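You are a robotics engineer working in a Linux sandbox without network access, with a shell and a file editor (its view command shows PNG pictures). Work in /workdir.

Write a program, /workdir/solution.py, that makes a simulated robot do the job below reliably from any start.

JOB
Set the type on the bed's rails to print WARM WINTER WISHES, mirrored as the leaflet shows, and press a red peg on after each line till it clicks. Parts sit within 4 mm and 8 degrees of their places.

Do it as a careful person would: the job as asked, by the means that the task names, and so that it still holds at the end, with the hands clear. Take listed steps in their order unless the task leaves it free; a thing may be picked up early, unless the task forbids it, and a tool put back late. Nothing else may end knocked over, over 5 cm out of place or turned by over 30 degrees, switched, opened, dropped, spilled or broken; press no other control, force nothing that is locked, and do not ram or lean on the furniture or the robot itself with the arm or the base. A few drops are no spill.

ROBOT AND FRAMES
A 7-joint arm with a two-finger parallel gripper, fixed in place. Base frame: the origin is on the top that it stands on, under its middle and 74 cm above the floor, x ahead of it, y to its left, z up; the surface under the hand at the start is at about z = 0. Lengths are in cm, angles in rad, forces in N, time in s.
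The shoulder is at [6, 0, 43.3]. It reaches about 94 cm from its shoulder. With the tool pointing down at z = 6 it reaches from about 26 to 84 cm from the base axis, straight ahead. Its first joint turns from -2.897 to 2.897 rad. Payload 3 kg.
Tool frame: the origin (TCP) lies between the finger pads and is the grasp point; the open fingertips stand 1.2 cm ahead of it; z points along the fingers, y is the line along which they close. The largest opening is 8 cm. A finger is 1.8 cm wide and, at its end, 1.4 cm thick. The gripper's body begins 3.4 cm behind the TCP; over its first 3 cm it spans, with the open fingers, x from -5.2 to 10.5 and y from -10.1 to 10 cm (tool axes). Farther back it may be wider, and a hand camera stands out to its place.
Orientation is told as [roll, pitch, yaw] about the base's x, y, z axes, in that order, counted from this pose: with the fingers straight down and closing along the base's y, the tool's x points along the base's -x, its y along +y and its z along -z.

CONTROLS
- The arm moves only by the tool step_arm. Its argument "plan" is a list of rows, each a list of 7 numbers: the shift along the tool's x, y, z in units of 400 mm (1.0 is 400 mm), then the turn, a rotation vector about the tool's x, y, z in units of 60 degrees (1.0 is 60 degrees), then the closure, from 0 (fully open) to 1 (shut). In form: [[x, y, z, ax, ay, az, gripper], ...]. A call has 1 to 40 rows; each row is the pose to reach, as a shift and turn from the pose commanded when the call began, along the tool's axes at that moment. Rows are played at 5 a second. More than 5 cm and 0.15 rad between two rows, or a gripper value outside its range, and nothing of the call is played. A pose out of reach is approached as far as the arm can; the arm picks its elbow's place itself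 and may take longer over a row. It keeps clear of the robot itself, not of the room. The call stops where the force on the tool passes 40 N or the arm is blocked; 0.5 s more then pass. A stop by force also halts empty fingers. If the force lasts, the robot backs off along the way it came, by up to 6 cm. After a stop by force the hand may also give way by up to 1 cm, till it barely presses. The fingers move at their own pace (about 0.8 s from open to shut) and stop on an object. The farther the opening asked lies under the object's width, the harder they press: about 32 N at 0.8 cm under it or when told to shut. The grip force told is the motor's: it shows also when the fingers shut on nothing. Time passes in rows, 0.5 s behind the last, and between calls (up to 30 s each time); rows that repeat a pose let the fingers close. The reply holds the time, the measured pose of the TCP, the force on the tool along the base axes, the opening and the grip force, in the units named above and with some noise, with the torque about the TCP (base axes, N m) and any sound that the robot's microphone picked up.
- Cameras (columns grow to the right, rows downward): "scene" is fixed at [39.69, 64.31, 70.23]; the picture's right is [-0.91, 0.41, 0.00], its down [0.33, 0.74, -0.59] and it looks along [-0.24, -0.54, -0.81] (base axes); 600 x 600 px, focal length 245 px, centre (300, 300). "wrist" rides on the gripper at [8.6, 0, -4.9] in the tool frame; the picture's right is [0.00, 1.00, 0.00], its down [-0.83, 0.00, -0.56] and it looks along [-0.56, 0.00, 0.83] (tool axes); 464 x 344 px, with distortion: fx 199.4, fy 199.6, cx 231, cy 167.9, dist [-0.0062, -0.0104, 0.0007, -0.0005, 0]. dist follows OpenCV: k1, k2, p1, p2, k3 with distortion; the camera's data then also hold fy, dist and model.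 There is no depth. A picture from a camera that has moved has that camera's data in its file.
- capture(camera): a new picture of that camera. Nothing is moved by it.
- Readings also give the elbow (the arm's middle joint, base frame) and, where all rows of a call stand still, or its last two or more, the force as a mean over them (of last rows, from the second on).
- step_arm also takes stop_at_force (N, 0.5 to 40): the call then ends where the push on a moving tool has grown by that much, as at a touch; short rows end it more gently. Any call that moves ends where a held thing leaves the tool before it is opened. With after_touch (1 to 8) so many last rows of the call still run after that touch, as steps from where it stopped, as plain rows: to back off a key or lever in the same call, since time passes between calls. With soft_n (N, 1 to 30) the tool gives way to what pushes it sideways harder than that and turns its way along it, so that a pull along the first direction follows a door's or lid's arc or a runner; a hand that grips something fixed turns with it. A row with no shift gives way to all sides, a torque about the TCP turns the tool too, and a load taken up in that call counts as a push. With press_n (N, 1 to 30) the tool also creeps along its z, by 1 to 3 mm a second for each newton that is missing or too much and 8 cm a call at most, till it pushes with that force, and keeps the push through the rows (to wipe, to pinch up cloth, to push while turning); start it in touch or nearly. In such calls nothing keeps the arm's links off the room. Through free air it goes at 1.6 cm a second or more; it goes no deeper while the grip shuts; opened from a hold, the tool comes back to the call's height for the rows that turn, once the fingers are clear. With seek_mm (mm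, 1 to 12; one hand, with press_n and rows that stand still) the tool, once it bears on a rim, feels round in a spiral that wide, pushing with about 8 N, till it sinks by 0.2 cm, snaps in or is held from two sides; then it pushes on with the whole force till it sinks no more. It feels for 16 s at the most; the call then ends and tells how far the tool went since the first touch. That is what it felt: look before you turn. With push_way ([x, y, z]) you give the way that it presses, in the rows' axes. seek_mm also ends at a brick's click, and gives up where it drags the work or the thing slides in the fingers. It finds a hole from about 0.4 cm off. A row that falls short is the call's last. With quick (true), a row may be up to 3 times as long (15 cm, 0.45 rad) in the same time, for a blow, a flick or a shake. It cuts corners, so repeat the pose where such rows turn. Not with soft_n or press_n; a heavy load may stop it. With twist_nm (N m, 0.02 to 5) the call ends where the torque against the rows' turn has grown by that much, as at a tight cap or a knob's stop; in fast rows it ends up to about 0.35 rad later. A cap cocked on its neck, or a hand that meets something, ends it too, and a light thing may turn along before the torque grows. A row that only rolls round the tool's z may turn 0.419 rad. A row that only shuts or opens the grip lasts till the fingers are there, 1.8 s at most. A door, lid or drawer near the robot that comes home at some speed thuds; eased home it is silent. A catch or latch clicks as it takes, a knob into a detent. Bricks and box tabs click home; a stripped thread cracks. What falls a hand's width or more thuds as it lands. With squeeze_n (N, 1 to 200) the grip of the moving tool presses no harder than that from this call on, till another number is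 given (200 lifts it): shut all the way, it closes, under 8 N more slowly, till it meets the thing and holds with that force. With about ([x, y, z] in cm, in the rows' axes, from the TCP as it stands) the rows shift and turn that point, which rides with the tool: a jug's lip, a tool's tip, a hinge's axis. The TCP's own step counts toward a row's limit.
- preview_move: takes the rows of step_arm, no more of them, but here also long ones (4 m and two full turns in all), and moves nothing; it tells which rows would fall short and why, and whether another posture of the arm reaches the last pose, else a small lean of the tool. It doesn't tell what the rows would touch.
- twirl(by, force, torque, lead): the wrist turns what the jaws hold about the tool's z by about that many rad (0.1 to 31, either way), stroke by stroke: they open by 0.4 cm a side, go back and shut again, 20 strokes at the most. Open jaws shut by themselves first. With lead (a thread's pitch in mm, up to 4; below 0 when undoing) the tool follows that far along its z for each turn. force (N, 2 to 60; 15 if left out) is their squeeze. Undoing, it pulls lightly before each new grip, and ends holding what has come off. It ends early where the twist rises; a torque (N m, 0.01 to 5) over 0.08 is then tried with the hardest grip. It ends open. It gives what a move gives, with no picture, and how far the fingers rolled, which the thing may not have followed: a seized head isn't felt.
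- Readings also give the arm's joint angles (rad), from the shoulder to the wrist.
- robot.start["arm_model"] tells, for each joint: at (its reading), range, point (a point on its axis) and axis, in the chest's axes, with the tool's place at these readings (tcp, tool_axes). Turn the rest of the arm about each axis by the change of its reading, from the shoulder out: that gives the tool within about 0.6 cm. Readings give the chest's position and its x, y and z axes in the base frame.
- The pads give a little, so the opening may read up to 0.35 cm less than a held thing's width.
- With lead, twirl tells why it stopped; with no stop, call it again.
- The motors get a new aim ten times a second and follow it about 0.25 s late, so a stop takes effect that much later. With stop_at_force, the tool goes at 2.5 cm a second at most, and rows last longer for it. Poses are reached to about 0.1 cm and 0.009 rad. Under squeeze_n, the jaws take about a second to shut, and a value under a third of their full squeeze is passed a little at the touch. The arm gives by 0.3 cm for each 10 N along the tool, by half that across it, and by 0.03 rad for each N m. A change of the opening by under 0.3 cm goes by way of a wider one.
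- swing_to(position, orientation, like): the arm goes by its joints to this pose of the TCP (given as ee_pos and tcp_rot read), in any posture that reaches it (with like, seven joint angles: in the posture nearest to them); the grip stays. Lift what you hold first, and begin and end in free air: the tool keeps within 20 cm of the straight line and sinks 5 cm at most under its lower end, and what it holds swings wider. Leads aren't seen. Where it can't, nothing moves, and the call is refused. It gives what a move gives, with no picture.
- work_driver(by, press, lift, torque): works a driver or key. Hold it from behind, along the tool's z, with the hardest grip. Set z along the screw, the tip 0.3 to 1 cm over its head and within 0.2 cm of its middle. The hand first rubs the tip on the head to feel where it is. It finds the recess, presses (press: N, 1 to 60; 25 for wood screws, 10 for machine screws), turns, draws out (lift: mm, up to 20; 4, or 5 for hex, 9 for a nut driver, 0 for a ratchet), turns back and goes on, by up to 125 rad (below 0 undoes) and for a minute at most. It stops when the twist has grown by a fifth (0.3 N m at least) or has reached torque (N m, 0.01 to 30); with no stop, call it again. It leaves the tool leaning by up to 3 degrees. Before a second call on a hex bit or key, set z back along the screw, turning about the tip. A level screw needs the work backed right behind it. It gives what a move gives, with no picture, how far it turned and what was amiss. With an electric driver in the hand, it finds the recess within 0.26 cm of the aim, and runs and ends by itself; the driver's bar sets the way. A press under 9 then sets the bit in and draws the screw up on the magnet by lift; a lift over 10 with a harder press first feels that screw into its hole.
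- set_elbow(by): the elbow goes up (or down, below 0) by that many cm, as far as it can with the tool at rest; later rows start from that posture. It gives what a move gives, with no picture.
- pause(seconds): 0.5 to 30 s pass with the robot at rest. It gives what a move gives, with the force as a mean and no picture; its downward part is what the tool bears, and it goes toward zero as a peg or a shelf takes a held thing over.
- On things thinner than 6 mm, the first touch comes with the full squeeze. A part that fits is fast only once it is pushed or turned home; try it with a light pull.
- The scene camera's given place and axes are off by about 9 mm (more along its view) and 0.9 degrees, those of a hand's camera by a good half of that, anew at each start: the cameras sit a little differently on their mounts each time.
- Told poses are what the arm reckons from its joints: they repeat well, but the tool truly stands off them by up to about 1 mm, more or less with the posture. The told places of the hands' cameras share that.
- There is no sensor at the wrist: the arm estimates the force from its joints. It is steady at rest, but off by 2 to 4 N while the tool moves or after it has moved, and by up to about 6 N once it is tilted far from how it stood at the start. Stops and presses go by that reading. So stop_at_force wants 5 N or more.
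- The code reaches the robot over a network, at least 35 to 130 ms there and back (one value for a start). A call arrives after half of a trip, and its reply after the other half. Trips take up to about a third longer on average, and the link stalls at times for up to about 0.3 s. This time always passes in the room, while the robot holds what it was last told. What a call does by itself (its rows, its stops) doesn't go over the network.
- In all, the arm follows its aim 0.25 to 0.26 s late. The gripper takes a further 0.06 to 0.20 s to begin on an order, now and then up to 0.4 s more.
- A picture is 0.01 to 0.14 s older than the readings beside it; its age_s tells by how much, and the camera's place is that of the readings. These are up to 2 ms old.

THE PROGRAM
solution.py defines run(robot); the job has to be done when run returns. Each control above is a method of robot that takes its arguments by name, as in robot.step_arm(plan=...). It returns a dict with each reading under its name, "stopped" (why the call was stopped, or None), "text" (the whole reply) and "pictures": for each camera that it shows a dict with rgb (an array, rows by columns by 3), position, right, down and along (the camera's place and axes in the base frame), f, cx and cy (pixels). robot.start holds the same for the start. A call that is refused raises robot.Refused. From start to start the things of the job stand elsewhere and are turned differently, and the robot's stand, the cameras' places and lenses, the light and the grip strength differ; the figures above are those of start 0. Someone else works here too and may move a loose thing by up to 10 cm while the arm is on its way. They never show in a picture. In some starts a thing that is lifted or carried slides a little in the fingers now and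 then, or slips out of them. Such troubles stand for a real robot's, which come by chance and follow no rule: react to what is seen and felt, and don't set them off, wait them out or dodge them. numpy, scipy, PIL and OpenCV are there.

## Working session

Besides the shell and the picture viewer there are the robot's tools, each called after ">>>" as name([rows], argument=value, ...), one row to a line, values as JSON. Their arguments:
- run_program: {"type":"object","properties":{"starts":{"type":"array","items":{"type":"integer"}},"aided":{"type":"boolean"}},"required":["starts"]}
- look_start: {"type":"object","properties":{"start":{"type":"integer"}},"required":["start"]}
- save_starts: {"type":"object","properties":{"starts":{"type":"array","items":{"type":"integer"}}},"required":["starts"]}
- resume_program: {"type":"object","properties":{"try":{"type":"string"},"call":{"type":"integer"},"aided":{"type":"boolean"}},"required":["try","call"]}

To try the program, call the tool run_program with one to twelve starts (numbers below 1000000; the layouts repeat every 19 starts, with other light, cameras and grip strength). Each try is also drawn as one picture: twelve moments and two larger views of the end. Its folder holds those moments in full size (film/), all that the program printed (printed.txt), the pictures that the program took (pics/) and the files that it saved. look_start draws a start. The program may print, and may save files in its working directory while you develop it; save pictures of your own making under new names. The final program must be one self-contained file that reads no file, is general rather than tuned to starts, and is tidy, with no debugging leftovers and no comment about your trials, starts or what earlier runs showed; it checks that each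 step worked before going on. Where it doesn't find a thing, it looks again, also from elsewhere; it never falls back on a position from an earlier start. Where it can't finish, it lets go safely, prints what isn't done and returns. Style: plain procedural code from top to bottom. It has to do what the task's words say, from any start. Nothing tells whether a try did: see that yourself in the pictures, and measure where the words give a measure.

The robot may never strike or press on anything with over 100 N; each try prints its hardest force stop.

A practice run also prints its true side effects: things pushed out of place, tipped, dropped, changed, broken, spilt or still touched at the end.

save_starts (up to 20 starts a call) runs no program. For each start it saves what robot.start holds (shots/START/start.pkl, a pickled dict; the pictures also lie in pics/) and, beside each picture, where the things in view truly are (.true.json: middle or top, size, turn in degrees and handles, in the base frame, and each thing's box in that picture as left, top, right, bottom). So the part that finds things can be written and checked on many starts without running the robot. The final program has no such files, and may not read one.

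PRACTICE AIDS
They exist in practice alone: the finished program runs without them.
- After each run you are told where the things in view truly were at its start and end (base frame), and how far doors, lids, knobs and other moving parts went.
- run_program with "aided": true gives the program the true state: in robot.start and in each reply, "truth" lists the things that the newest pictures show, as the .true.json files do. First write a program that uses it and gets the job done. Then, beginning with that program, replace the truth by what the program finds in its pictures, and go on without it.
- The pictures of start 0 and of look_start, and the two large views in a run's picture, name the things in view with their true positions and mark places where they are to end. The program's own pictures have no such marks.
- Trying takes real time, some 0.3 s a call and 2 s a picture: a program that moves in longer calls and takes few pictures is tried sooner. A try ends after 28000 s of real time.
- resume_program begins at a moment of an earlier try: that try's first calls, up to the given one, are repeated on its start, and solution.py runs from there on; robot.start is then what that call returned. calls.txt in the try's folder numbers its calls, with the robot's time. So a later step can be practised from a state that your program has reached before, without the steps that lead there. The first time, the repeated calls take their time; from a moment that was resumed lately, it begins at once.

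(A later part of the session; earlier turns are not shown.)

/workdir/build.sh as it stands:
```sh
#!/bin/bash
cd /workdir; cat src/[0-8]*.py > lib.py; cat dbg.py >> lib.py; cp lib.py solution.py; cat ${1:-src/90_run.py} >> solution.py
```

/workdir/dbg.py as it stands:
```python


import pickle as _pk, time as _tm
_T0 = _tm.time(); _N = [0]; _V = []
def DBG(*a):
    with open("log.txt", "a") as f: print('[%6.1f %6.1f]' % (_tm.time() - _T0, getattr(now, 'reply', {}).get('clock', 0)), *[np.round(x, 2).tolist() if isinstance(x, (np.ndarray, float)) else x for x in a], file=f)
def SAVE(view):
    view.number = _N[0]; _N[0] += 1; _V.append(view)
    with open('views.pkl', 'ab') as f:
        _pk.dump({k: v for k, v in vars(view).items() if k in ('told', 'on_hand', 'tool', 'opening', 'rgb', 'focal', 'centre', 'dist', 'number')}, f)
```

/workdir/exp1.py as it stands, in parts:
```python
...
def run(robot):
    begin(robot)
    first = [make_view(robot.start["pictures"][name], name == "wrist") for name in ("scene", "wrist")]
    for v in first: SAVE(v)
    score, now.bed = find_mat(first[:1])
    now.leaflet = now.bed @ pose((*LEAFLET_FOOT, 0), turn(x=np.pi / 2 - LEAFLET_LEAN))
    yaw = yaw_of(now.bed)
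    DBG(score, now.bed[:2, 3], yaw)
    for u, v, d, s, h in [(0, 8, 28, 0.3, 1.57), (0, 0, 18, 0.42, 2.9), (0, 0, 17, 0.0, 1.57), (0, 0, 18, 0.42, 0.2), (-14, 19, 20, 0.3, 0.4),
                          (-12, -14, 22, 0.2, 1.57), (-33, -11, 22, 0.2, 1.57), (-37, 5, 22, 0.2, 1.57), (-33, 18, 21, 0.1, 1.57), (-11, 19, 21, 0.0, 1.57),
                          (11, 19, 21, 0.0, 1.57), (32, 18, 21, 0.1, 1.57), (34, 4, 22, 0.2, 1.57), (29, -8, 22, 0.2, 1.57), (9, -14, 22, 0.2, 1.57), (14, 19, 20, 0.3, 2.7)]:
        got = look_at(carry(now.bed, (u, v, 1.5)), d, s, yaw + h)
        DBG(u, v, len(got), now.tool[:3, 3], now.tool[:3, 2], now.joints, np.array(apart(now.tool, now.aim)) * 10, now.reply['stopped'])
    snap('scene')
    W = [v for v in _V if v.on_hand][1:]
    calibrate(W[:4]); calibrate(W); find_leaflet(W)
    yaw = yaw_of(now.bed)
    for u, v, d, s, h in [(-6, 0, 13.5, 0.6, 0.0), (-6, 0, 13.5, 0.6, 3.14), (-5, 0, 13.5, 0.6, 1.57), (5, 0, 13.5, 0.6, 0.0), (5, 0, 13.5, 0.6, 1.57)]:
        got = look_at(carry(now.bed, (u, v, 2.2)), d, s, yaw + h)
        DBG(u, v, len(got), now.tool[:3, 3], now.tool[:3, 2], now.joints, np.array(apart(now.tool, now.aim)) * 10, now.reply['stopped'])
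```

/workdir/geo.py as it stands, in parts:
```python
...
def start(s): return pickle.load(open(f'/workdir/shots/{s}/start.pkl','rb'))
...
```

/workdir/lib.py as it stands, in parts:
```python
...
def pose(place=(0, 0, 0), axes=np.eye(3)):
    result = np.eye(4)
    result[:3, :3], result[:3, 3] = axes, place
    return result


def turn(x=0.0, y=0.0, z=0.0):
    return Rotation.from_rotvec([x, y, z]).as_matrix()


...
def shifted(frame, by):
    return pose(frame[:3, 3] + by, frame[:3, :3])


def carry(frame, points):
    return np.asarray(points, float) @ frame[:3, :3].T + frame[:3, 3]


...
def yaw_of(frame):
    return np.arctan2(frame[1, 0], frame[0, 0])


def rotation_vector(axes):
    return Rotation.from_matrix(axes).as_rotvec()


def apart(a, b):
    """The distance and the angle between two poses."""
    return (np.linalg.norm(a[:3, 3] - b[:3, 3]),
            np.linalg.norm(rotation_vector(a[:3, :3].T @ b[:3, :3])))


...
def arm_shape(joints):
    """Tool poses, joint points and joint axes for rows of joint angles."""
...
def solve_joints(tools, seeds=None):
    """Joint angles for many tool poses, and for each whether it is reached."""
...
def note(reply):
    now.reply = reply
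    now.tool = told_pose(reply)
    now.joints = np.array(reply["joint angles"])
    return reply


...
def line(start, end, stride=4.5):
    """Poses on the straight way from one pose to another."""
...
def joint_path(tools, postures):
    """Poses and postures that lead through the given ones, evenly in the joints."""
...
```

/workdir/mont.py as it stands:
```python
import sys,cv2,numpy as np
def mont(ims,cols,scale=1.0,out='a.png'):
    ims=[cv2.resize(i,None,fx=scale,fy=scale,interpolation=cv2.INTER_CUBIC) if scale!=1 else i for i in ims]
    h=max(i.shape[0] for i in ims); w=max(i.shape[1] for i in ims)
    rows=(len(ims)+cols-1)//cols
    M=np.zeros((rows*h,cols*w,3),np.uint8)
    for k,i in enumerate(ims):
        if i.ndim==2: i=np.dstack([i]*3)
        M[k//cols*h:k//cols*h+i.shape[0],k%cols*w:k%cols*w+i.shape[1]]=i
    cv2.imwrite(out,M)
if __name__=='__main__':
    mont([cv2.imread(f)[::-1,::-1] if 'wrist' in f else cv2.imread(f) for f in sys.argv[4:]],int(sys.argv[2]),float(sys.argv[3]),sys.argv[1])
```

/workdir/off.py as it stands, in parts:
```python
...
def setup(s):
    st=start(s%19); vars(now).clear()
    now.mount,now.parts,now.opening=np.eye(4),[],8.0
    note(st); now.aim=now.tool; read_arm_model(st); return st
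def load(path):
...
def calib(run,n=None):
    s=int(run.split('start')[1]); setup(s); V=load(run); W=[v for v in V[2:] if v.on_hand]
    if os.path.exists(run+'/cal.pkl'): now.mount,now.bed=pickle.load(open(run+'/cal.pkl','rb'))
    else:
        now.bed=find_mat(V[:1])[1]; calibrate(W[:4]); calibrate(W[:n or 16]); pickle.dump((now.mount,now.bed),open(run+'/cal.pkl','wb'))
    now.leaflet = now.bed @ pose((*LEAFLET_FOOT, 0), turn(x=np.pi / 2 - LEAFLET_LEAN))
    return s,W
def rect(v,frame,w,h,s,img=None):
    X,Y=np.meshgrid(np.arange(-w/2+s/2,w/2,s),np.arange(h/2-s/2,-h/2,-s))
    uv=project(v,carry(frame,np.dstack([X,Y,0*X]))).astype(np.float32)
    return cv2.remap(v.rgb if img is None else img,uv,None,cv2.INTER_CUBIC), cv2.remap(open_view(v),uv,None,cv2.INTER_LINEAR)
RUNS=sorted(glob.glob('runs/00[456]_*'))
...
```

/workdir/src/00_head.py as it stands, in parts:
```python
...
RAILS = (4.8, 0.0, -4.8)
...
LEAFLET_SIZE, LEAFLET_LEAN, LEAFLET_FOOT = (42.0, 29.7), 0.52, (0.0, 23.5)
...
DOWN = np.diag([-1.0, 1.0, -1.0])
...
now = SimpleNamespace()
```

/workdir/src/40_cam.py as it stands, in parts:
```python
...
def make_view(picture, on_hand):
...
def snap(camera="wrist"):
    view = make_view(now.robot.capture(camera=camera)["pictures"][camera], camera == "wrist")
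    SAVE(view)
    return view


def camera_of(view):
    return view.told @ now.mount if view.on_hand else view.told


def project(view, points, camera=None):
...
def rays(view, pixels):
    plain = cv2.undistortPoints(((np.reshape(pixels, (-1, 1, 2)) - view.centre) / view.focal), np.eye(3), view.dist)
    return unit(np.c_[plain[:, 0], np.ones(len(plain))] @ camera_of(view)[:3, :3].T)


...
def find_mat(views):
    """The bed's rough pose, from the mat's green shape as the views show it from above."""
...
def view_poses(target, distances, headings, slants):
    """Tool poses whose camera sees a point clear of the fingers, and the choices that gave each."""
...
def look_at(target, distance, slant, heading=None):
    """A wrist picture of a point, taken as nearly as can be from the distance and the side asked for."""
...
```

View /workdir/a.png

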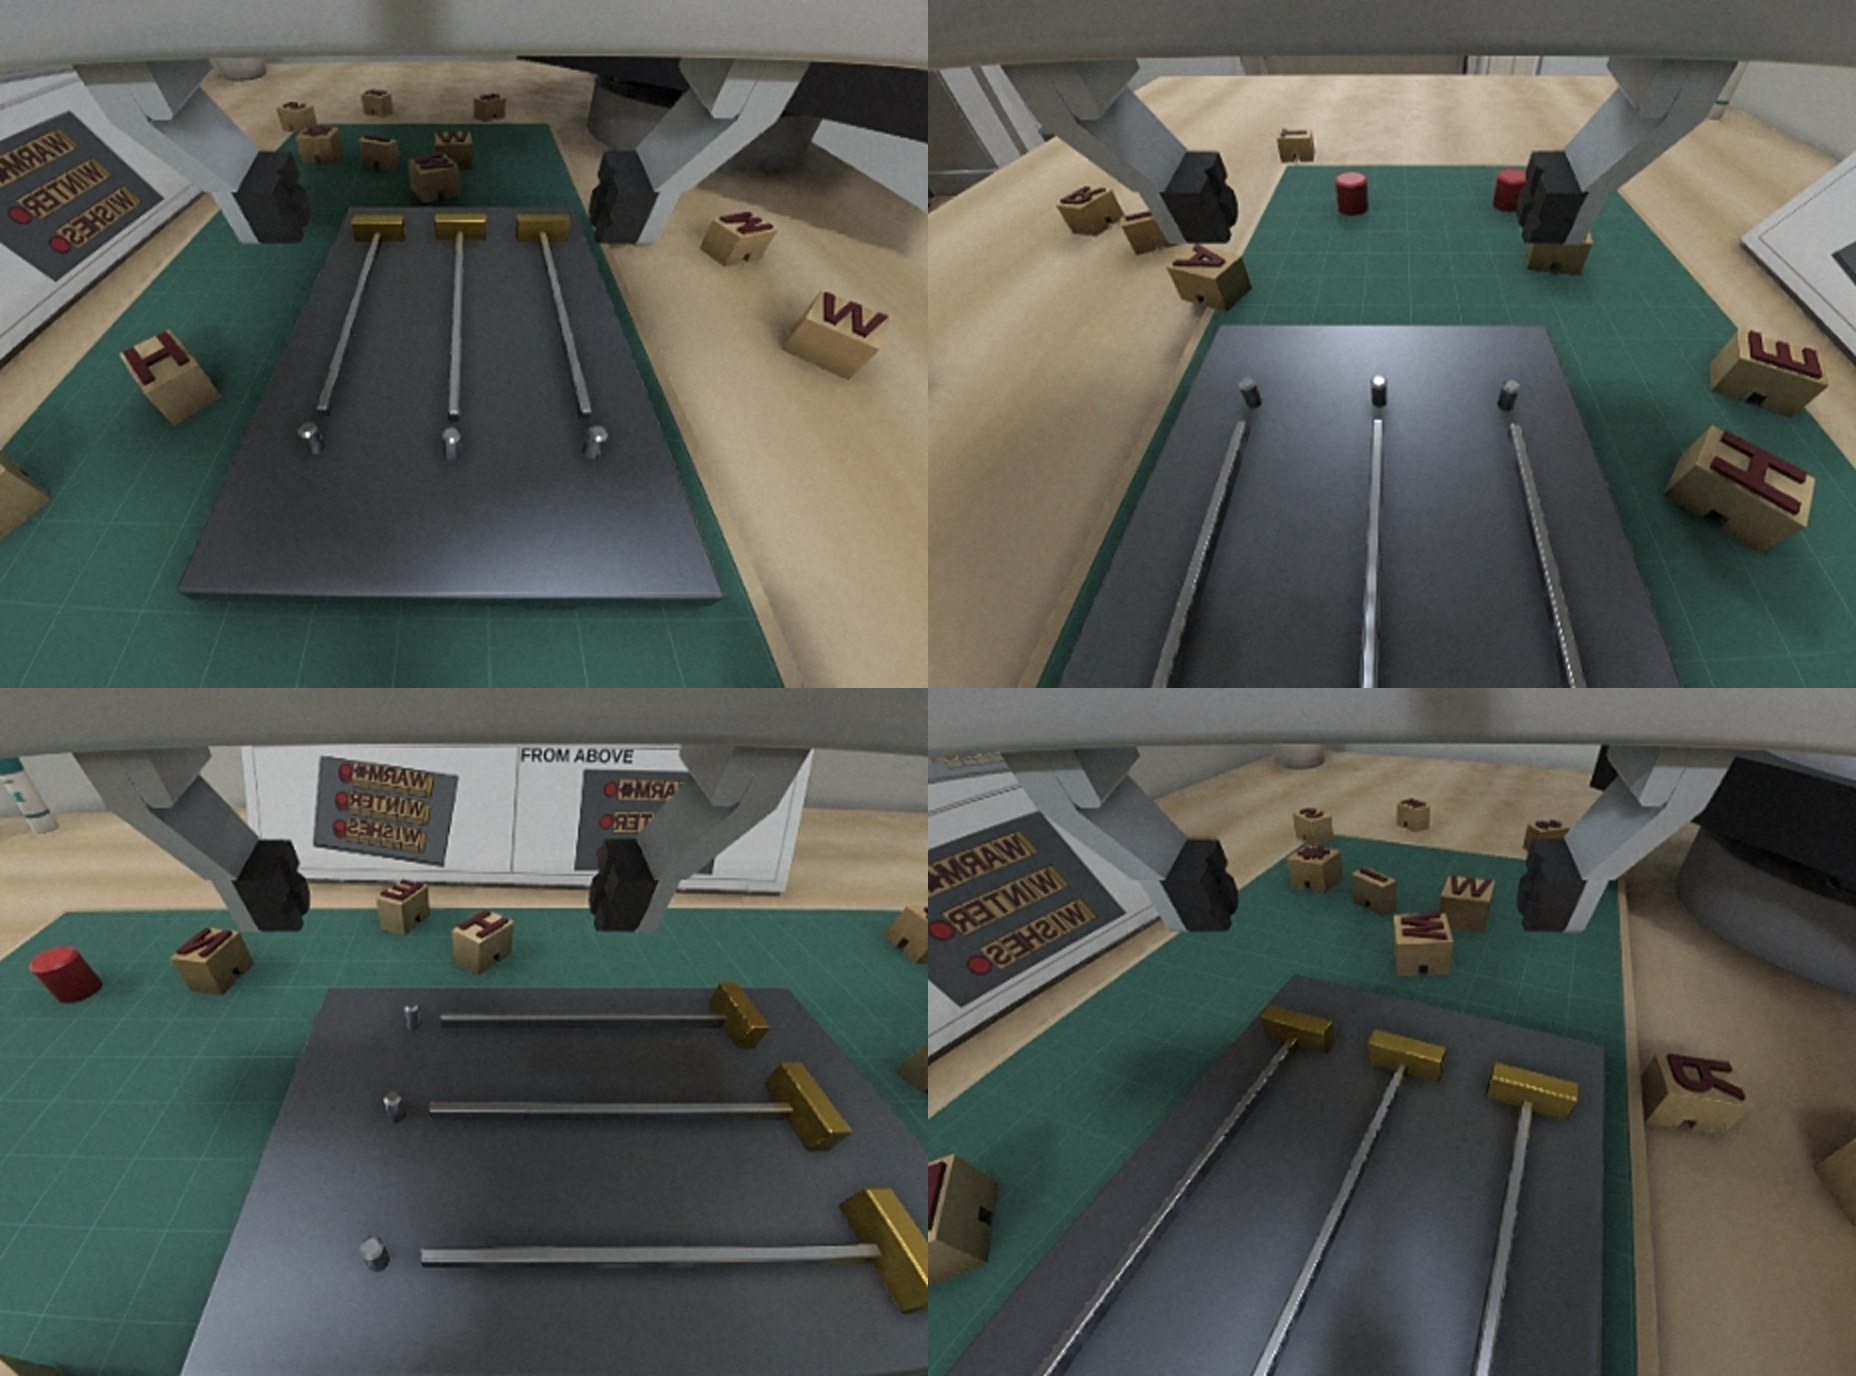

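```bash
cd /workdir && head -30 runs/006_start12/log.txt | cut -c1-250; head -12 runs/006_start12/calls.txt | cut -c1-300; cat > t6.py <<'EOF'
from off import *
R=[r for r in RUNS if '006' in r and 'start12' not in r]
acc={}
for run in R:
    s,W=calib(run)
    C=W[-5:]
    def add(key,v,frame,w,h):
        im,m=rect(v,now.bed@frame,w,h,0.02)
        acc.setdefault(key,[]).append((im.astype(np.float32),m))
    for k,r in enumerate(RAILS):
        add(('side',k),C[2],pose((-6,r,2.5),turn(x=np.pi/2)),5,3)
        add(('front',k),C[0],pose((-6.8,r,2.5),turn(z=-np.pi/2)@turn(x=np.pi/2)),5,3)
        add(('back',k),C[1],pose((-6.8,r,2.5),turn(z=np.pi/2)@turn(x=np.pi/2)),5,3)
        add(('top2.3',k),W[2],pose((-6,r,2.3)),5,3)
        add(('stop',k),C[4],pose((6.5,r,2.5),turn(x=np.pi/2)),5,3)
ims=[]
for key in ('side','front','back','top2.3','stop'):
    for k in range(3):
        L=acc[(key,k)]
        im=sum(i*m[...,None] for i,m in L)/np.maximum(sum(m for i,m in L),1e-3)[...,None]
        im=np.clip(im*1.6,0,255).astype(np.uint8)
        im=cv2.resize(im,None,fx=2.2,fy=2.2,interpolation=cv2.INTER_CUBIC)
        for x in np.arange(0,5.01,0.5): im[:8 if x%1==0 else 14,min(int(x*110),im.shape[1]-1)]=(255,255,0); im[::6,min(int(x*110),im.shape[1]-1)]=(255,255,0)
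        for y in np.arange(0,3.01,0.5): im[min(int(y*110),im.shape[0]-1),::6]=(255,255,0)
        ims.append(im[:,:,::-1].copy())
mont(ims,3,1.0,'a.png')
EOF
python3 t6.py > /dev/null
```

```text
[   0.8    0.0] 0.73 [25.0, 43.0] -1.57
[   1.1    0.0] travel 0 0.0 43
[   3.7    2.4] travel 20 -0.27 47
[   5.4    3.3] travel 20 -0.38 49
[   6.9    4.2] travel 3 -0.01 59
[   8.6    5.0] 0 8 0 [-7.64, 38.45, 35.26] [-0.17, 0.09, -0.98] [0.42, -1.48, 1.22, 2.6, 1.41, 1.7, 0.87] [0.0, 0.0] None
[   9.0    5.0] travel 20 -0.74 59
[  11.3    6.0] travel 20 -0.42 59
[  13.3    6.9] travel 20 -0.31 59
[  14.8    7.8] travel 0 0.0 56
[  16.4    8.6] 0 0 0 [-7.57, 38.49, 36.51] [-0.17, 0.09, -0.98] [0.4, -1.5, 1.18, 2.58, 1.39, 1.74, 0.86] [0.0, 0.0] None
[  16.5    8.6] travel 0 -0.12 60
[  18.4    9.4] travel 3 0.0 62
[  20.1   10.2] travel 0 0.0 58
[  22.0   11.0] travel 0 0.0 62
[  23.7   11.8] 0 0 0 [-7.57, 38.49, 36.52] [-0.17, 0.09, -0.98] [0.4, -1.5, 1.18, 2.58, 1.39, 1.74, 0.86] [0.0, 0.0] None
[  24.3   11.8] travel 20 -2.32 59
[  25.3   11.8] travel 20 -0.66 58
[  27.2   13.0] travel 3 0.0 60
[  28.6   13.8] travel 0 -0.08 123
[  31.4   14.6] 0 0 0 [-7.57, 38.49, 36.52] [-0.17, 0.09, -0.98] [0.4, -1.5, 1.18, 2.58, 1.39, 1.74, 0.86] [0.0, 0.0] None
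[  31.7   14.6] travel 0 0.0 65
[  34.5   15.7] travel 20 -0.4 65
[  37.5   16.5] travel 20 -0.56 63
[  40.3   17.5] travel 20 -0.46 66
[  44.0   18.4] -14 19 0 [-9.45, 39.51, 41.16] [-0.23, 0.14, -0.96] [0.39, -1.47, 1.08, 2.52, 1.38, 1.78, 0.9] [0.0, 0.0] None
[  44.4   18.4] travel 20 -1.23 57
[  44.6   18.4] travel 20 -1.18 56
[  44.8   18.4] travel 20 -1.31 58
[  45.0   18.4] travel 20 -2.48 56
1 2.4 s step_arm
2 3.3 s step_arm
3 4.2 s step_arm
4 5.0 s step_arm
5 6.0 s step_arm
6 6.9 s step_arm
7 7.8 s step_arm
8 8.6 s step_arm
9 9.4 s step_arm
10 10.2 s step_arm
11 11.0 s step_arm
12 11.8 s step_arm
```

View /workdir/a.png

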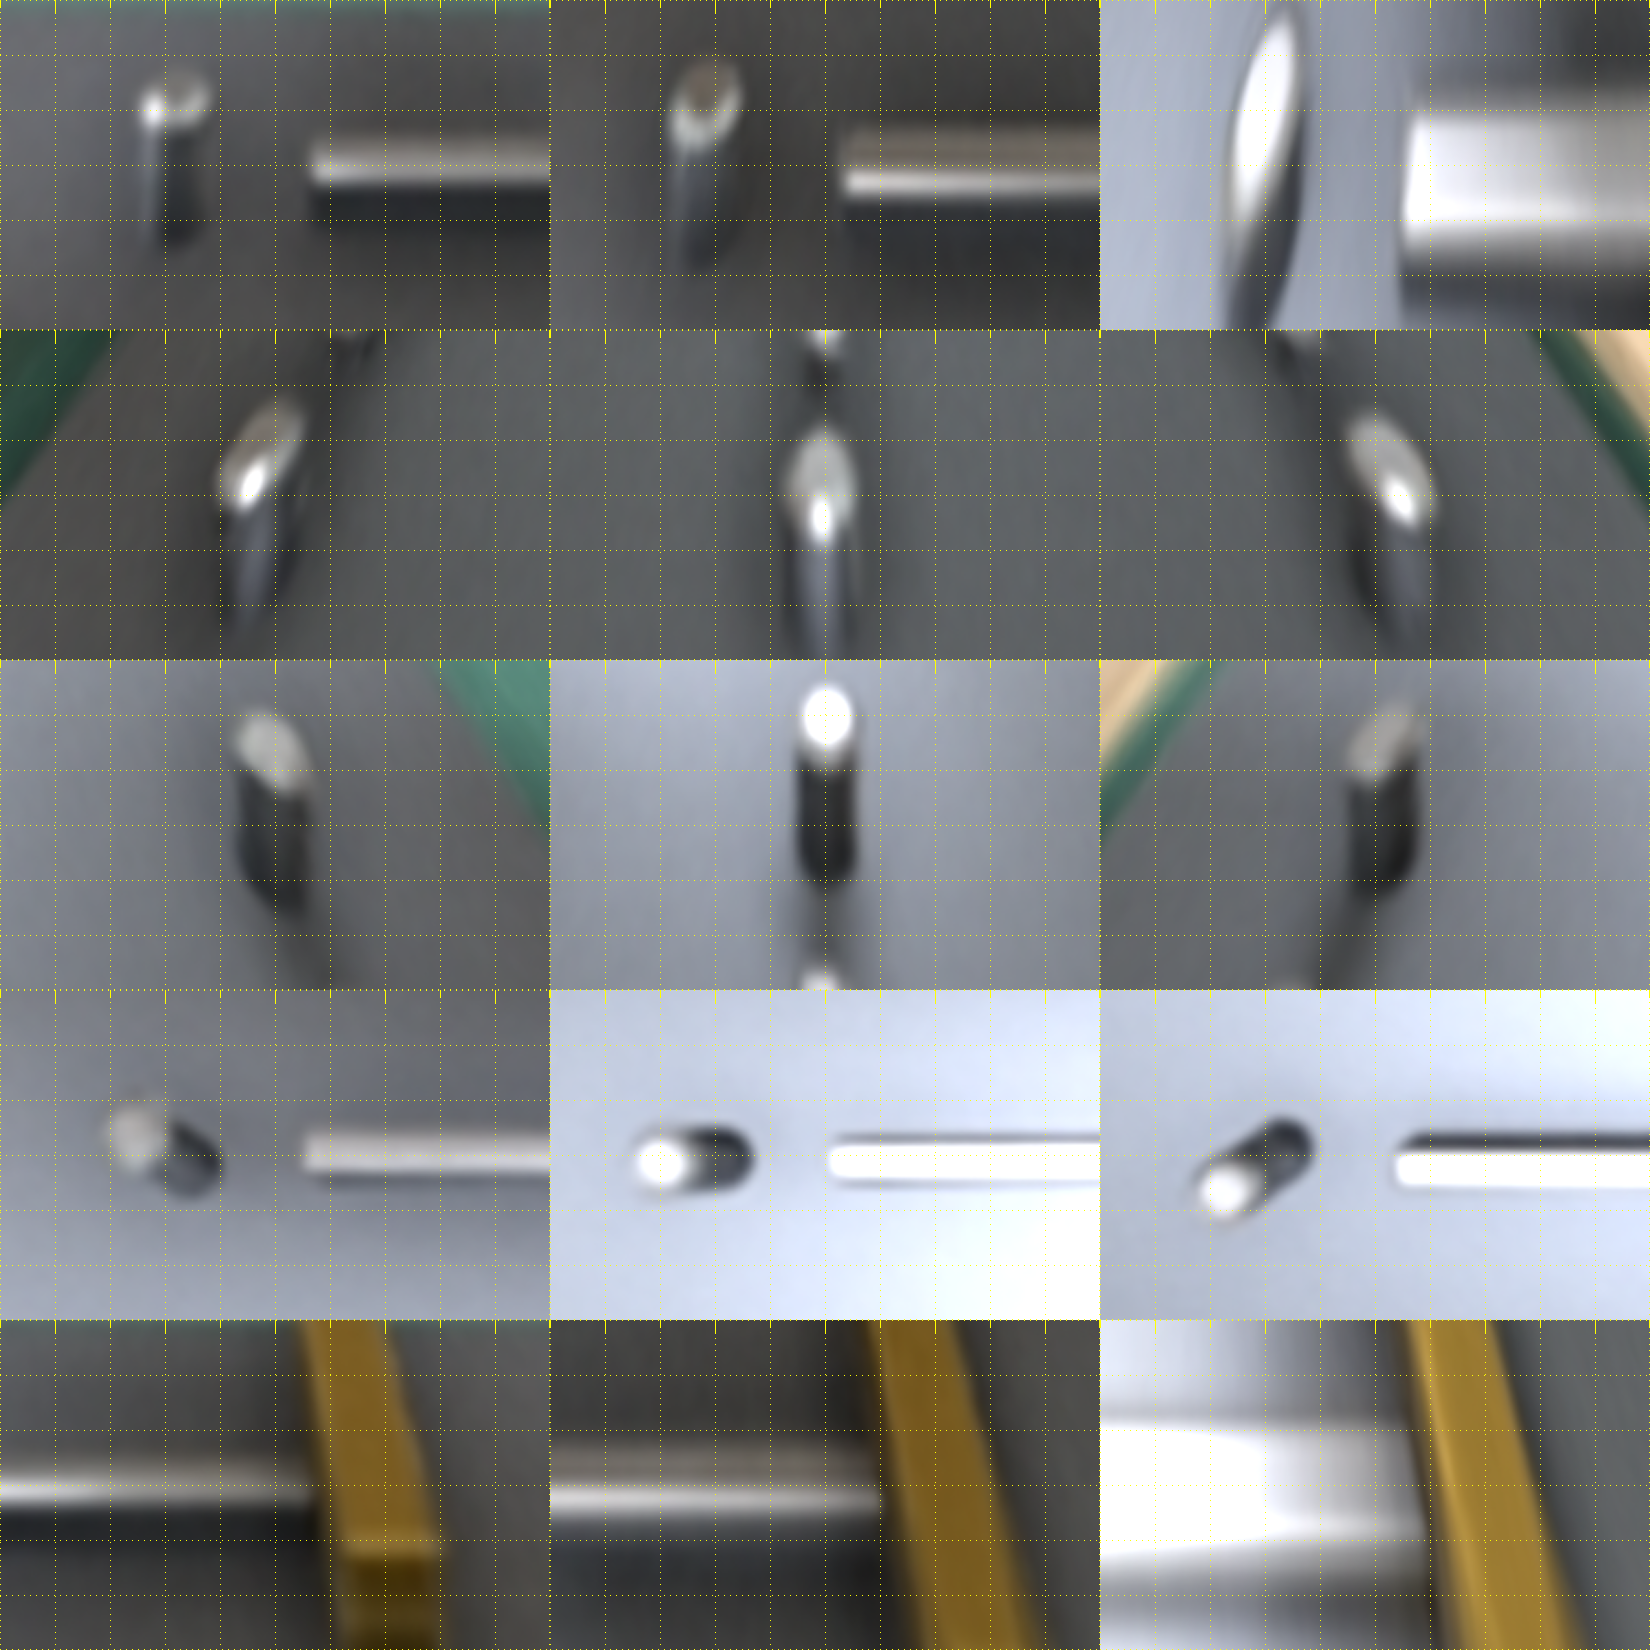

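```bash
cd /workdir && python3 - <<'EOF'
from off import *
for s in range(19):
    st=start(s); print(s,st['ee_pos'],np.round(st['tcp_rot'],2),st['joint angles'])
setup(12)
print(now.joint_range.T)
V=load('runs/006_start12'); now.bed=find_mat(V[:1])[1]
now.leaflet = now.bed @ pose((*LEAFLET_FOOT, 0), turn(x=np.pi / 2 - LEAFLET_LEAN))
yaw=yaw_of(now.bed)
def fake(t,p,o=None,u=0):
    poses,j=joint_path([now.aim,t],[now.joints,p])
    for a,b in zip(poses[::4],j[::4]): print(a[:3,3],a[:3,2],b)
    return True
lib.travel=fake; lib.snap=lambda:0
look_at(carry(now.bed,(0,8,1.5)),28,0.3,yaw+1.57)
EOF
```

```text
0 [40.38, -22.44, 27.45] [0. 0. 0.] [-0.569, -0.126, -0.009, 2.684, -0.003, 0.581, -0.576]
1 [33.03, -41.51, 33.94] [-0.  0.  0.] [-0.984, -0.033, -0.009, 2.365, -0.002, 0.81, -0.995]
2 [36.12, -42.57, 33.12] [0. 0. 0.] [-0.948, 0.052, -0.007, 2.283, 0.0, 0.806, -0.956]
3 [19.91, 37.96, 35.1] [0. 0. 0.] [1.194, -0.321, 0.026, 2.641, 0.012, 0.822, 1.211]
4 [36.06, -25.7, 26.08] [0. 0. 0.] [-0.705, -0.127, -0.002, 2.737, 0.0, 0.531, -0.707]
5 [43.85, 7.64, 33.78] [0. 0. 0.] [0.187, -0.353, 0.014, 2.709, 0.005, 0.785, 0.195]
6 [38.78, 34.11, 25.42] [0. 0. 0.] [0.78, 0.086, 0.024, 2.489, -0.003, 0.567, 0.808]
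7 [3.5, 51.99, 28.78] [0. 0. 0.] [1.803, 0.131, -0.183, 2.314, 0.037, 0.698, 1.592]
8 [19.93, 42.89, 34.07] [ 0. -0.  0.] [1.23, -0.161, 0.026, 2.508, 0.003, 0.794, 1.251]
9 [48.08, 27.42, 32.66] [0. 0. 0.] [0.562, 0.009, 0.016, 2.351, 0.0, 0.782, 0.576]
10 [54.35, 8.78, 35.39] [0. 0. 0.] [0.143, -0.066, 0.037, 2.361, 0.003, 0.846, 0.178]
11 [0.35, 53.32, 31.98] [0. 0. 0.] [1.92, 0.115, -0.246, 2.238, 0.038, 0.792, 1.648]
12 [-8.76, 32.43, 25.96] [0. 0. 0.] [0.78, -0.843, 1.389, 2.765, 1.105, 0.965, 1.236]
13 [5.97, 43.91, 31.41] [0. 0. 0.] [1.087, -0.159, 0.492, 2.569, 0.115, 0.716, 1.485]
14 [-2.28, 49.89, 28.38] [0. 0. 0.] [2.157, 0.11, -0.419, 2.367, 0.072, 0.675, 1.684]
15 [35.3, -23.54, 32.67] [0. 0. 0.] [-0.684, -0.361, 0.007, 2.751, 0.003, 0.752, -0.679]
16 [-8.84, 48.77, 27.41] [0. 0. 0.] [2.206, 0.136, -0.337, 2.358, 0.077, 0.654, 1.81]
17 [44.37, -16.58, 34.64] [-0.  0.  0.] [0.229, -0.33, -0.642, 2.595, -0.271, 0.834, -0.202]
18 [47.95, 28.84, 31.64] [ 0.  0. -0.] [0.6, 0.045, 0.002, 2.335, 0.0, 0.761, 0.604]
[[-2.862 -1.728 -2.862  0.105 -2.862 -0.576 -3.648]
 [ 2.862  1.728  2.862  3.037  2.862  3.124  2.077]]
[-8.929 33.015 26.729] [-0.018  0.006 -1.   ] [ 0.784 -0.817  1.358  2.755  1.083  0.957  1.227]
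[-8.88  35.445 29.687] [-0.086  0.031 -0.996] [ 0.801 -0.715  1.232  2.714  0.995  0.926  1.193]
[-7.676 37.968 32.267] [-0.143  0.057 -0.988] [ 0.818 -0.613  1.106  2.674  0.907  0.894  1.159]
[-5.369 40.479 34.242] [-0.189  0.08  -0.979] [ 0.835 -0.511  0.98   2.634  0.818  0.863  1.124]
[-2.057 42.84  35.426] [-0.222  0.101 -0.97 ] [ 0.852 -0.409  0.854  2.593  0.73   0.832  1.09 ]
[ 2.12  44.885 35.692] [-0.241  0.117 -0.963] [ 0.869 -0.307  0.728  2.553  0.642  0.8    1.056]
[ 6.993 46.433 34.987] [-0.246  0.125 -0.961] [ 0.885 -0.205  0.602  2.512  0.554  0.769  1.021]
[12.378 47.304 33.339] [-0.237  0.123 -0.964] [ 0.902 -0.103  0.476  2.472  0.466  0.738  0.987]
[18.088 47.332 30.856] [-0.216  0.108 -0.97 ] [ 0.919 -0.001  0.35   2.431  0.378  0.706  0.953]
[23.946 46.39  27.722] [-0.185  0.077 -0.98 ] [0.936 0.101 0.224 2.391 0.289 0.675 0.918]
[29.796 44.397 24.185] [-0.143  0.03  -0.989] [0.953 0.203 0.098 2.351 0.201 0.644 0.884]
```

View /workdir/runs/006_start12/film.png

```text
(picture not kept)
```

```bash
cd /workdir && python3 - <<'EOF'
s=open('exp1.py').read()
head=s[:s.index("    for u, v, d, s, h in [(0, 8")]
open('exp2.py','w').write(head+'''
    tools, choices = view_poses(carry(now.bed, (0, 8, 1.5)), [28], [yaw + 1.57], [0.3])
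    joints, ok = solve_joints(tools)
    poses, _ = joint_path([now.aim, tools[0]], [now.joints, joints[0]])
    def rows(ps):
        out = []
        for target in ps:
            step = np.linalg.inv(now.aim) @ target
            out.append([*(step[:3, 3] / 40), *(rotation_vector(step[:3, :3]) / (np.pi / 3)), 0])
        return np.array(out).tolist()
    r = robot.preview_move(plan=rows(poses[2::3])); DBG({k: v for k, v in r.items()})
    r = robot.preview_move(plan=rows(line(now.aim, tools[0]))); DBG(r['text'])
    r = robot.preview_move(plan=rows([tools[0]])); DBG(r['text'])
    try:
        r = note(robot.swing_to(position=tools[0][:3, 3].tolist(), orientation=Rotation.from_matrix(tools[0][:3, :3] @ DOWN.T).as_euler("xyz").tolist(), like=joints[0].tolist()))
        DBG(r['text'], joints[0], apart(now.tool, tools[0]))
    except robot.Refused as e:
        DBG('refused', e)
    snap('scene')
''')
EOF
./build.sh exp2.py
```

```text
(no output)
```

>>> run_program(starts=[12])

```text
start 12: the program ran to its end; ended at 0 s after 5 calls; force stops 0; side effects: none; picture: runs/007_start12/film.png
truly, at the start (base frame, cm): letter w block middle [21.1, 67.7, 2.1], turned 132.0 degrees; letter a block middle [5.7, 46.5, 1.2], turned -175.0 degrees; letter r block middle [36.8, 55.3, 2.1], turned -81.0 degrees; letter m block middle [41.4, 38.5, 2.1], turned -51.0 degrees; snowflake block middle [38.3, 17.1, 2.1], turned 173.0 degrees; letter w block middle [32.1, 25.0, 2.1], turned -97.0 degrees; letter i block middle [13.5, 38.7, 1.6], turned -86.0 degrees; letter n block middle [16.3, 80.4, 1.0], turned 33.0 degrees; letter t block middle [25.2, 73.8, 2.1], turned 140.0 degrees; letter e block middle [23.1, 16.5, 2.1], turned -69.0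 degrees; letter r block middle [42.8, 52.0, 2.1], turned -17.0 degrees; letter w block middle [31.9, 6.2, 1.2], turned -157.0 degrees; letter i block middle [5.9, 60.3, 1.2], turned 32.0 degrees; letter s block middle [43.9, 26.4, 1.8], turned 123.0 degrees; letter h block middle [36.2, 34.4, 2.1], turned -156.0 degrees; letter e block middle [41.0, 67.3, 2.1], turned 54.0 degrees
truly, at the end (base frame, cm): letter w block middle [21.1, 67.7, 2.1], turned 132.0 degrees; letter a block middle [5.7, 46.5, 1.2], turned -175.0 degrees; letter r block middle [36.8, 55.3, 2.1], turned -81.0 degrees; letter m block middle [41.4, 38.5, 2.1], turned -51.0 degrees; snowflake block middle [38.3, 17.1, 2.1], turned 173.0 degrees; letter w block middle [32.1, 25.0, 2.1], turned -97.0 degrees; letter i block middle [13.5, 38.7, 1.6], turned -86.0 degrees; letter n block middle [16.3, 80.4, 1.0], turned 33.0 degrees; letter t block middle [25.2, 73.8, 2.1], turned 140.0 degrees; letter e block middle [23.1, 16.5, 2.1], turned -69.0 degrees; letter r block middle [42.8, 52.0, 2.1], turned -17.0 degrees; letter w block middle [31.9, 6.2, 1.2], turned -157.0 degrees; letter i block middle [5.9, 60.3, 1.2], turned 32.0 degrees; letter s block middle [43.9, 26.4, 1.8], turned 123.0 degrees; letter h block middle [36.2, 34.4, 2.1], turned -156.0 degrees; letter e block middle [41.0, 67.3, 2.1], turned 54.0 degrees
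```

```bash
cd /workdir && cat runs/007_start12/log.txt | cut -c1-1500
```

```text
[   0.3    0.0] 0.73 [25.0, 43.0] -1.57
[   1.3    0.0] {'stopped': None, 'text': "would fall short: row 4, 5, 6, 7, 8, 9, 10, 11, 12, 13, 14 (row 4: the arm would meet the robot's body; short by 2.9 cm and 0.035 rad; another posture of the arm reaches the last pose)", 'would fall short': "row 4, 5, 6, 7, 8, 9, 10, 11, 12, 13, 14 (row 4: the arm would meet the robot's body; short by 2.9 cm and 0.035 rad; another posture of the arm reaches the last pose)", 'pictures': {}}
[   1.9    0.0] would fall short: row 2, 3, 4, 5, 6, 7, 8, 9, 10 (row 2: the arm would meet the robot's body; short by 3.2 cm and 0.017 rad; another posture of the arm reaches the last pose)
[   2.5    0.0] would fall short: row 1 (row 1: the arm would meet the robot's body; short by 37.0 cm and 0.105 rad; another posture of the arm reaches the last pose)
[   5.0    0.0] refused it found no way there; nothing moved
```

```bash
cd /workdir && python3 - <<'EOF'
s=open('exp1.py').read()
head=s[:s.index("    for u, v, d, s, h in [(0, 8")]
open('exp2.py','w').write(head+'''
    tools, choices = view_poses(carry(now.bed, (0, 8, 1.5)), [28], [yaw + 1.57], [0.3])
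    joints, ok = solve_joints(tools)
    def rows(ps):
        out = []
        for target in ps:
            step = np.linalg.inv(now.aim) @ target
            out.append([*(step[:3, 3] / 40), *(rotation_vector(step[:3, :3]) / (np.pi / 3)), 0])
        return np.array(out).tolist()
    def probe():
      for d in [(20, 0, 0), (0, 20, 0), (0, 0, 10), (0, 0, -10), (10, 20, 0), (-10, 20, 0), (20, 10, 0), (20, -10, 0)]:
        via = shifted(now.aim, d)
        r = robot.preview_move(plan=rows(line(now.aim, via) + line(via, tools[0]))); DBG(d, r['text'][:200])
    DBG(robot.start['elbow'])
    probe()
    r = note(robot.set_elbow(by=15)); DBG(r['text'])
    probe()
    def swing(t, like):
      try:
        r = note(robot.swing_to(position=t[:3, 3].tolist(), orientation=Rotation.from_matrix(t[:3, :3] @ DOWN.T).as_euler("xyz").tolist(), **like))
        DBG(r['text'], joints[0], apart(now.tool, t)); return True
      except robot.Refused as e:
        DBG('refused', e)
    swing(tools[0], dict(like=joints[0].tolist())) or swing(tools[0], {})
    snap('scene')
''')
EOF
./build.sh exp2.py
```

```text
(no output)
```

>>> run_program(starts=[12])

```text
start 12: the program ran to its end; ended at 2 s after 20 calls; force stops 0; side effects: none; picture: runs/008_start12/film.png
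truly, at the start (base frame, cm): letter w block middle [21.1, 67.7, 2.1], turned 132.0 degrees; letter a block middle [5.7, 46.5, 1.2], turned -175.0 degrees; letter r block middle [36.8, 55.3, 2.1], turned -81.0 degrees; letter m block middle [41.4, 38.5, 2.1], turned -51.0 degrees; snowflake block middle [38.3, 17.1, 2.1], turned 173.0 degrees; letter w block middle [32.1, 25.0, 2.1], turned -97.0 degrees; letter i block middle [13.5, 38.7, 1.6], turned -86.0 degrees; letter n block middle [16.3, 80.4, 1.0], turned 33.0 degrees; letter t block middle [25.2, 73.8, 2.1], turned 140.0 degrees; letter e block middle [23.1, 16.5, 2.1], turned -69.0 degrees; letter r block middle [42.8, 52.0, 2.1], turned -17.0 degrees; letter w block middle [31.9, 6.2, 1.2], turned -157.0 degrees; letter i block middle [5.9, 60.3, 1.2], turned 32.0 degrees; letter s block middle [43.9, 26.4, 1.8], turned 123.0 degrees; letter h block middle [36.2, 34.4, 2.1], turned -156.0 degrees; letter e block middle [41.0, 67.3, 2.1], turned 54.0 degrees
truly, at the end (base frame, cm): letter w block middle [21.1, 67.7, 2.1], turned 132.0 degrees; letter a block middle [5.7, 46.5, 1.2], turned -175.0 degrees; letter r block middle [36.8, 55.3, 2.1], turned -81.0 degrees; letter m block middle [41.4, 38.5, 2.1], turned -51.0 degrees; snowflake block middle [38.3, 17.1, 2.1], turned 173.0 degrees; letter w block middle [32.1, 25.0, 2.1], turned -97.0 degrees; letter i block middle [13.5, 38.7, 1.6], turned -86.0 degrees; letter n block middle [16.3, 80.4, 1.0], turned 33.0 degrees; letter t block middle [25.2, 73.8, 2.1], turned 140.0 degrees; letter e block middle [23.1, 16.5, 2.1], turned -69.0 degrees; letter r block middle [42.8, 52.0, 2.1], turned -17.0 degrees; letter w block middle [31.9,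 6.2, 1.2], turned -157.0 degrees; letter i block middle [5.9, 60.3, 1.2], turned 32.0 degrees; letter s block middle [43.9, 26.4, 1.8], turned 123.0 degrees; letter h block middle [36.2, 34.4, 2.1], turned -156.0 degrees; letter e block middle [41.0, 67.3, 2.1], turned 54.0 degrees
```

```bash
cd /workdir && cat runs/008_start12/log.txt | cut -c1-700; python3 - <<'EOF'
from off import *
st=setup(12)
a=st['pictures']['scene']['rgb']; b=st['pictures']['wrist']['rgb']
mont([a[:,:,::-1],b[:,:,::-1]],2,1.5,'a.png')
EOF
```

```text
[   0.3    0.0] 0.73 [25.0, 43.0] -1.57
[   0.3    0.0] [-15.8, -10.12, 65.4]
[   1.3    0.0] (20, 0, 0) would fall short: row 2, 3, 4, 5, 6, 7, 8, 9, 10, 11 (row 2: the arm would meet the robot's body; short by 1.0 cm and 0.0 rad; another posture of the arm reaches the last pose)
[   2.0    0.0] (0, 20, 0) would fall short: row 8, 9, 10, 11, 12, 13, 14, 15 (row 8: the arm would meet the robot's body; short by 0.7 cm and 0.0 rad; another posture of the arm reaches the last pose)
[   2.6    0.0] (0, 0, 10) would fall short: row 5, 6, 7, 8, 9, 10, 11, 12, 13 (row 5: the arm would meet the robot's body; short by 3.4 cm and 0.017 rad; another posture of the arm reaches the last pose)
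[   3.2    0.0] (0, 0, -10) would fall short: row 5, 6, 7, 8, 9, 10, 11, 12, 13 (row 5: the arm would meet the robot's body; short by 3.1 cm and 0.0 rad; another posture of the arm reaches the last pose)
[   4.1    0.0] (10, 20, 0) would fall short: row 2, 3, 4, 5, 6, 7, 8, 9, 10, 11, 12, 13 (row 2: the arm would meet the robot's body; short by 2.0 cm and 0.0 rad; another posture of the arm reaches the last pose)
[   4.9    0.0] (-10, 20, 0) would fall short: row 10, 11, 12, 13, 14, 15, 16, 17 (row 10: the arm would meet the robot's body; short by 3.1 cm and 0.0 rad; another posture of the arm reaches the last pose)
[   5.5    0.0] (20, 10, 0) would fall short: row 2, 3, 4, 5, 6, 7, 8, 9, 10 (row 2: the arm would meet the robot's body; short by 3.2 cm and 0.0 rad; another posture of the arm reaches the last pose)
[   6.2    0.0] (20, -10, 0) would fall short: row 2, 3, 4, 5, 6, 7, 8, 9, 10, 11, 12 (row 2: the arm would meet the robot's body; short by 2.2 cm and 0.0 rad; another posture of the arm reaches the last pose)
[   6.9    1.4] clock: 1.4
ee_pos: [-8.75, 32.44, 25.96]
tcp_rot: [0.0, 0.0, 0.0]
force: [0.6, 0.6, -0.2]
moment: [-0.06, 0.05, 0.0]
gripper_width: 8.01
finger_force: 0.0
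joint angles: [0.78, -0.843, 1.389, 2.765, 1.105, 0.965, 1.236]
elbow: [-15.8, -10.12, 65.4]
out of reach, approached as far as the arm can: row 1
chest position: [0.01, -0.01, 43.3]
chest axes: [[1.0, 0.0, 0.0], [0.0, 1.0, 0.0], [0.0, 0.0, 1.0]]
[   7.7    1.4] (20, 0, 0) would fall short: row 2, 3, 4, 5, 6, 7, 8, 9, 10, 11 (row 2: the arm would meet the robot's body; short by 1.0 cm and 0.0 rad; another posture of the arm reaches the last pose)
[   8.3    1.4] (0, 20, 0) would fall short: row 8, 9, 10, 11, 12, 13, 14, 15 (row 8: the arm would meet the robot's body; short by 0.7 cm and 0.0 rad; another posture of the arm reaches the last pose)
[   8.8    1.4] (0, 0, 10) would fall short: row 5, 6, 7, 8, 9, 10, 11, 12, 13 (row 5: the arm would meet the robot's body; short by 3.4 cm and 0.017 rad; another posture of the arm reaches the last pose)
[   9.4    1.4] (0, 0, -10) would fall short: row 5, 6, 7, 8, 9, 10, 11, 12, 13 (row 5: the arm would meet the robot's body; short by 3.1 cm and 0.0 rad; another posture of the arm reaches the last pose)
[  10.2    1.4] (10, 20, 0) would fall short: row 2, 3, 4, 5, 6, 7, 8, 9, 10, 11, 12, 13 (row 2: the arm would meet the robot's body; short by 2.0 cm and 0.0 rad; another posture of the arm reaches the last pose)
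[  10.8    1.4] (-10, 20, 0) would fall short: row 10, 11, 12, 13, 14, 15, 16, 17 (row 10: the arm would meet the robot's body; short by 3.1 cm and 0.0 rad; another posture of the arm reaches the last pose)
[  11.4    1.4] (20, 10, 0) would fall short: row 2, 3, 4, 5, 6, 7, 8, 9, 10 (row 2: the arm would meet the robot's body; short by 3.2 cm and 0.0 rad; another posture of the arm reaches the last pose)
[  12.1    1.4] (20, -10, 0) would fall short: row 2, 3, 4, 5, 6, 7, 8, 9, 10, 11, 12 (row 2: the arm would meet the robot's body; short by 2.2 cm and 0.0 rad; another posture of the arm reaches the last pose)
[  14.0    1.4] refused it found no way there; nothing moved
[  22.0    1.4] refused it found no way there; nothing moved
```

View /workdir/a.png

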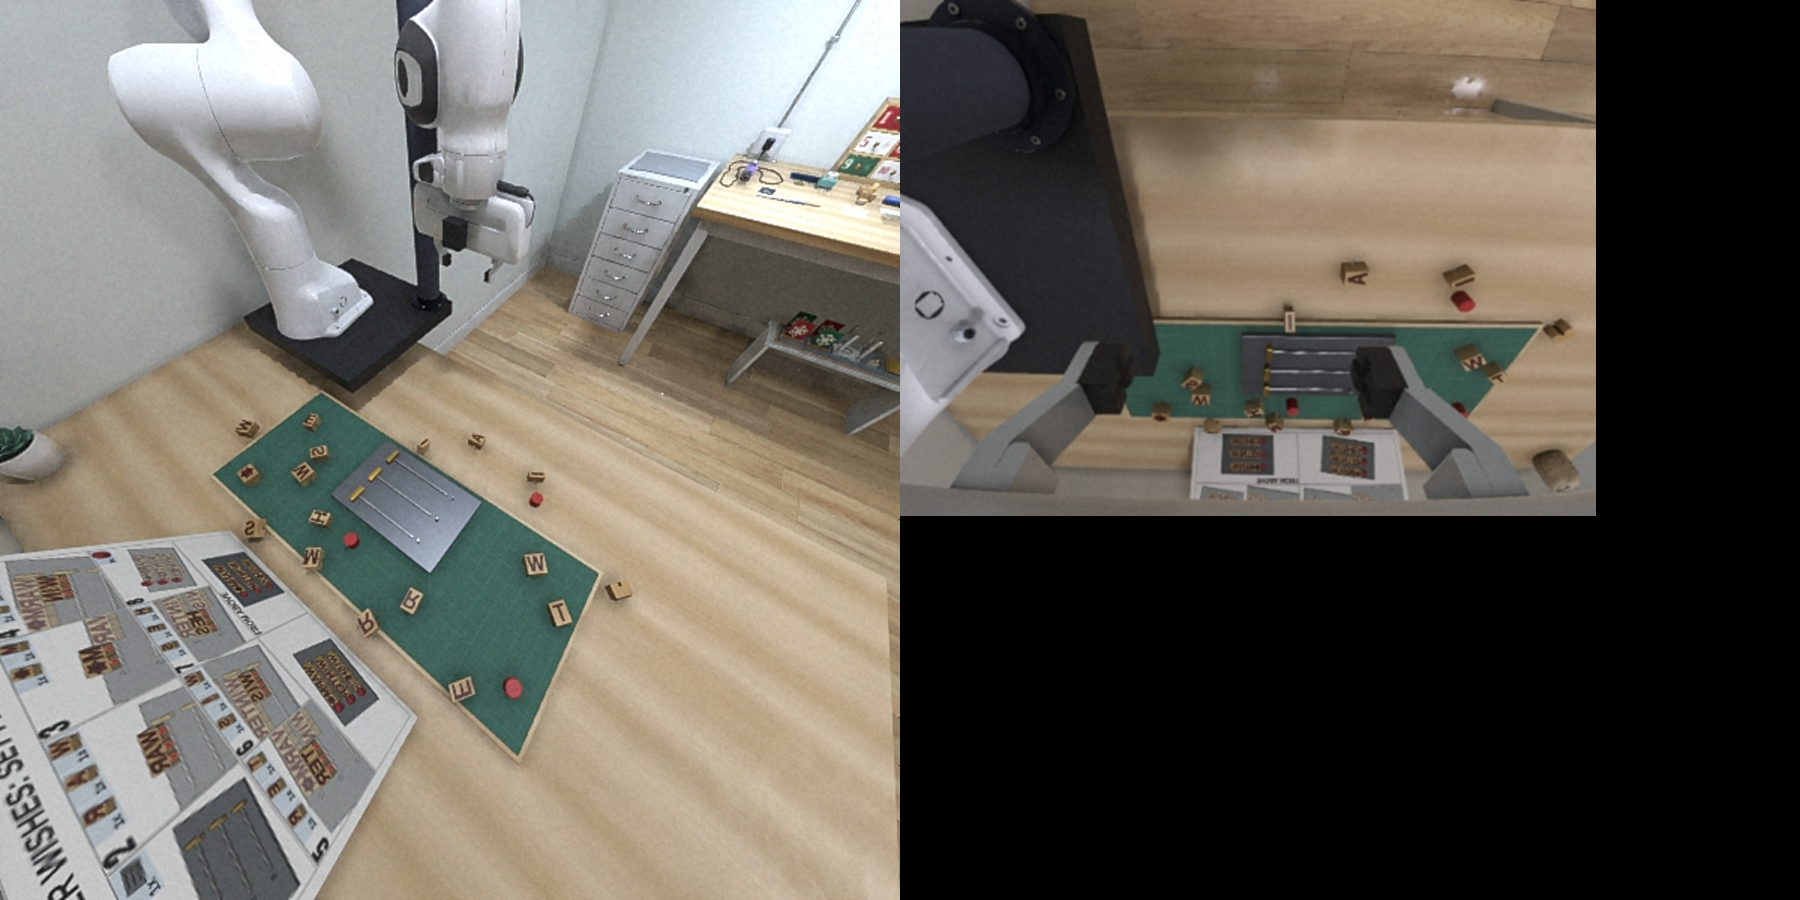

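```bash
cd /workdir && python3 - <<'EOF'
from off import *
st=setup(12)
sc=make_view(st['pictures']['scene'],False); wr=make_view(st['pictures']['wrist'],True)
def onz(v,px,z):
    d=rays(v,np.array([px],float))[0]; e=camera_of(v)[:3,3]; return e+d*(z-e[2])/d[2]
print(onz(sc,(428/1.5,303/1.5),10.5), onz(wr,(100/1.5,72/1.5),10.5))
tools,pts,axes=arm_shape(now.joints[None]); print(pts[0])
for z in (10,30,50,60,70,80): print(z,project(sc,np.array([[-9.5,16.5,z],[-5.,16,z]]))*1.5)
print(camera_of(sc))
print(st['text'] if 'text' in st else st.keys())
ims=[]
for s in (1,2,15,17,3,8):
    ims.append(start(s)['pictures']['scene']['rgb'][:,:,::-1])
mont(ims,3,1.0,'a.png')
EOF
```

```text
[-15.815  16.365  10.5  ] [-16.307  17.806  10.5  ]
[[  6.01   -0.008  43.3  ]
 [  6.01   -0.008  43.3  ]
 [-10.757 -16.61   64.326]
 [-15.763 -10.145  65.433]
 [-11.643  24.096  46.647]
 [-11.643  24.096  46.647]
 [ -8.754  32.411  35.948]]
10 [[411.85  317.128]
 [397.572 325.486]]
30 [[401.193 219.258]
 [382.364 226.87 ]]
50 [[382.042  43.384]
 [354.473  46.008]]
60 [[ 365.318 -110.198]
 [ 329.506 -115.89 ]]
70 [[ 337.515 -365.532]
 [ 286.68  -393.588]]
80 [[ 282.165 -873.833]
 [ 196.168 -980.509]]
[[-0.602  0.662 -0.447 39.43 ]
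 [ 0.799  0.499 -0.337 64.57 ]
 [-0.    -0.56  -0.828 54.21 ]
 [ 0.     0.     0.     1.   ]]
clock: 0.0
ee_pos: [-8.76, 32.43, 25.96]
tcp_rot: [0.0, 0.0, 0.0]
force: [0.0, 0.0, 0.0]
moment: [0.0, 0.0, 0.0]
gripper_width: 8.01
finger_force: 0.1
joint angles: [0.78, -0.843, 1.389, 2.765, 1.105, 0.965, 1.236]
elbow: [-15.8, -10.12, 65.4]
chest position: [0.01, -0.01, 43.3]
chest axes: [[1.0, 0.0004, 0.0], [-0.0004, 1.0, 0.0], [0.0, 0.0, 1.0]]
```

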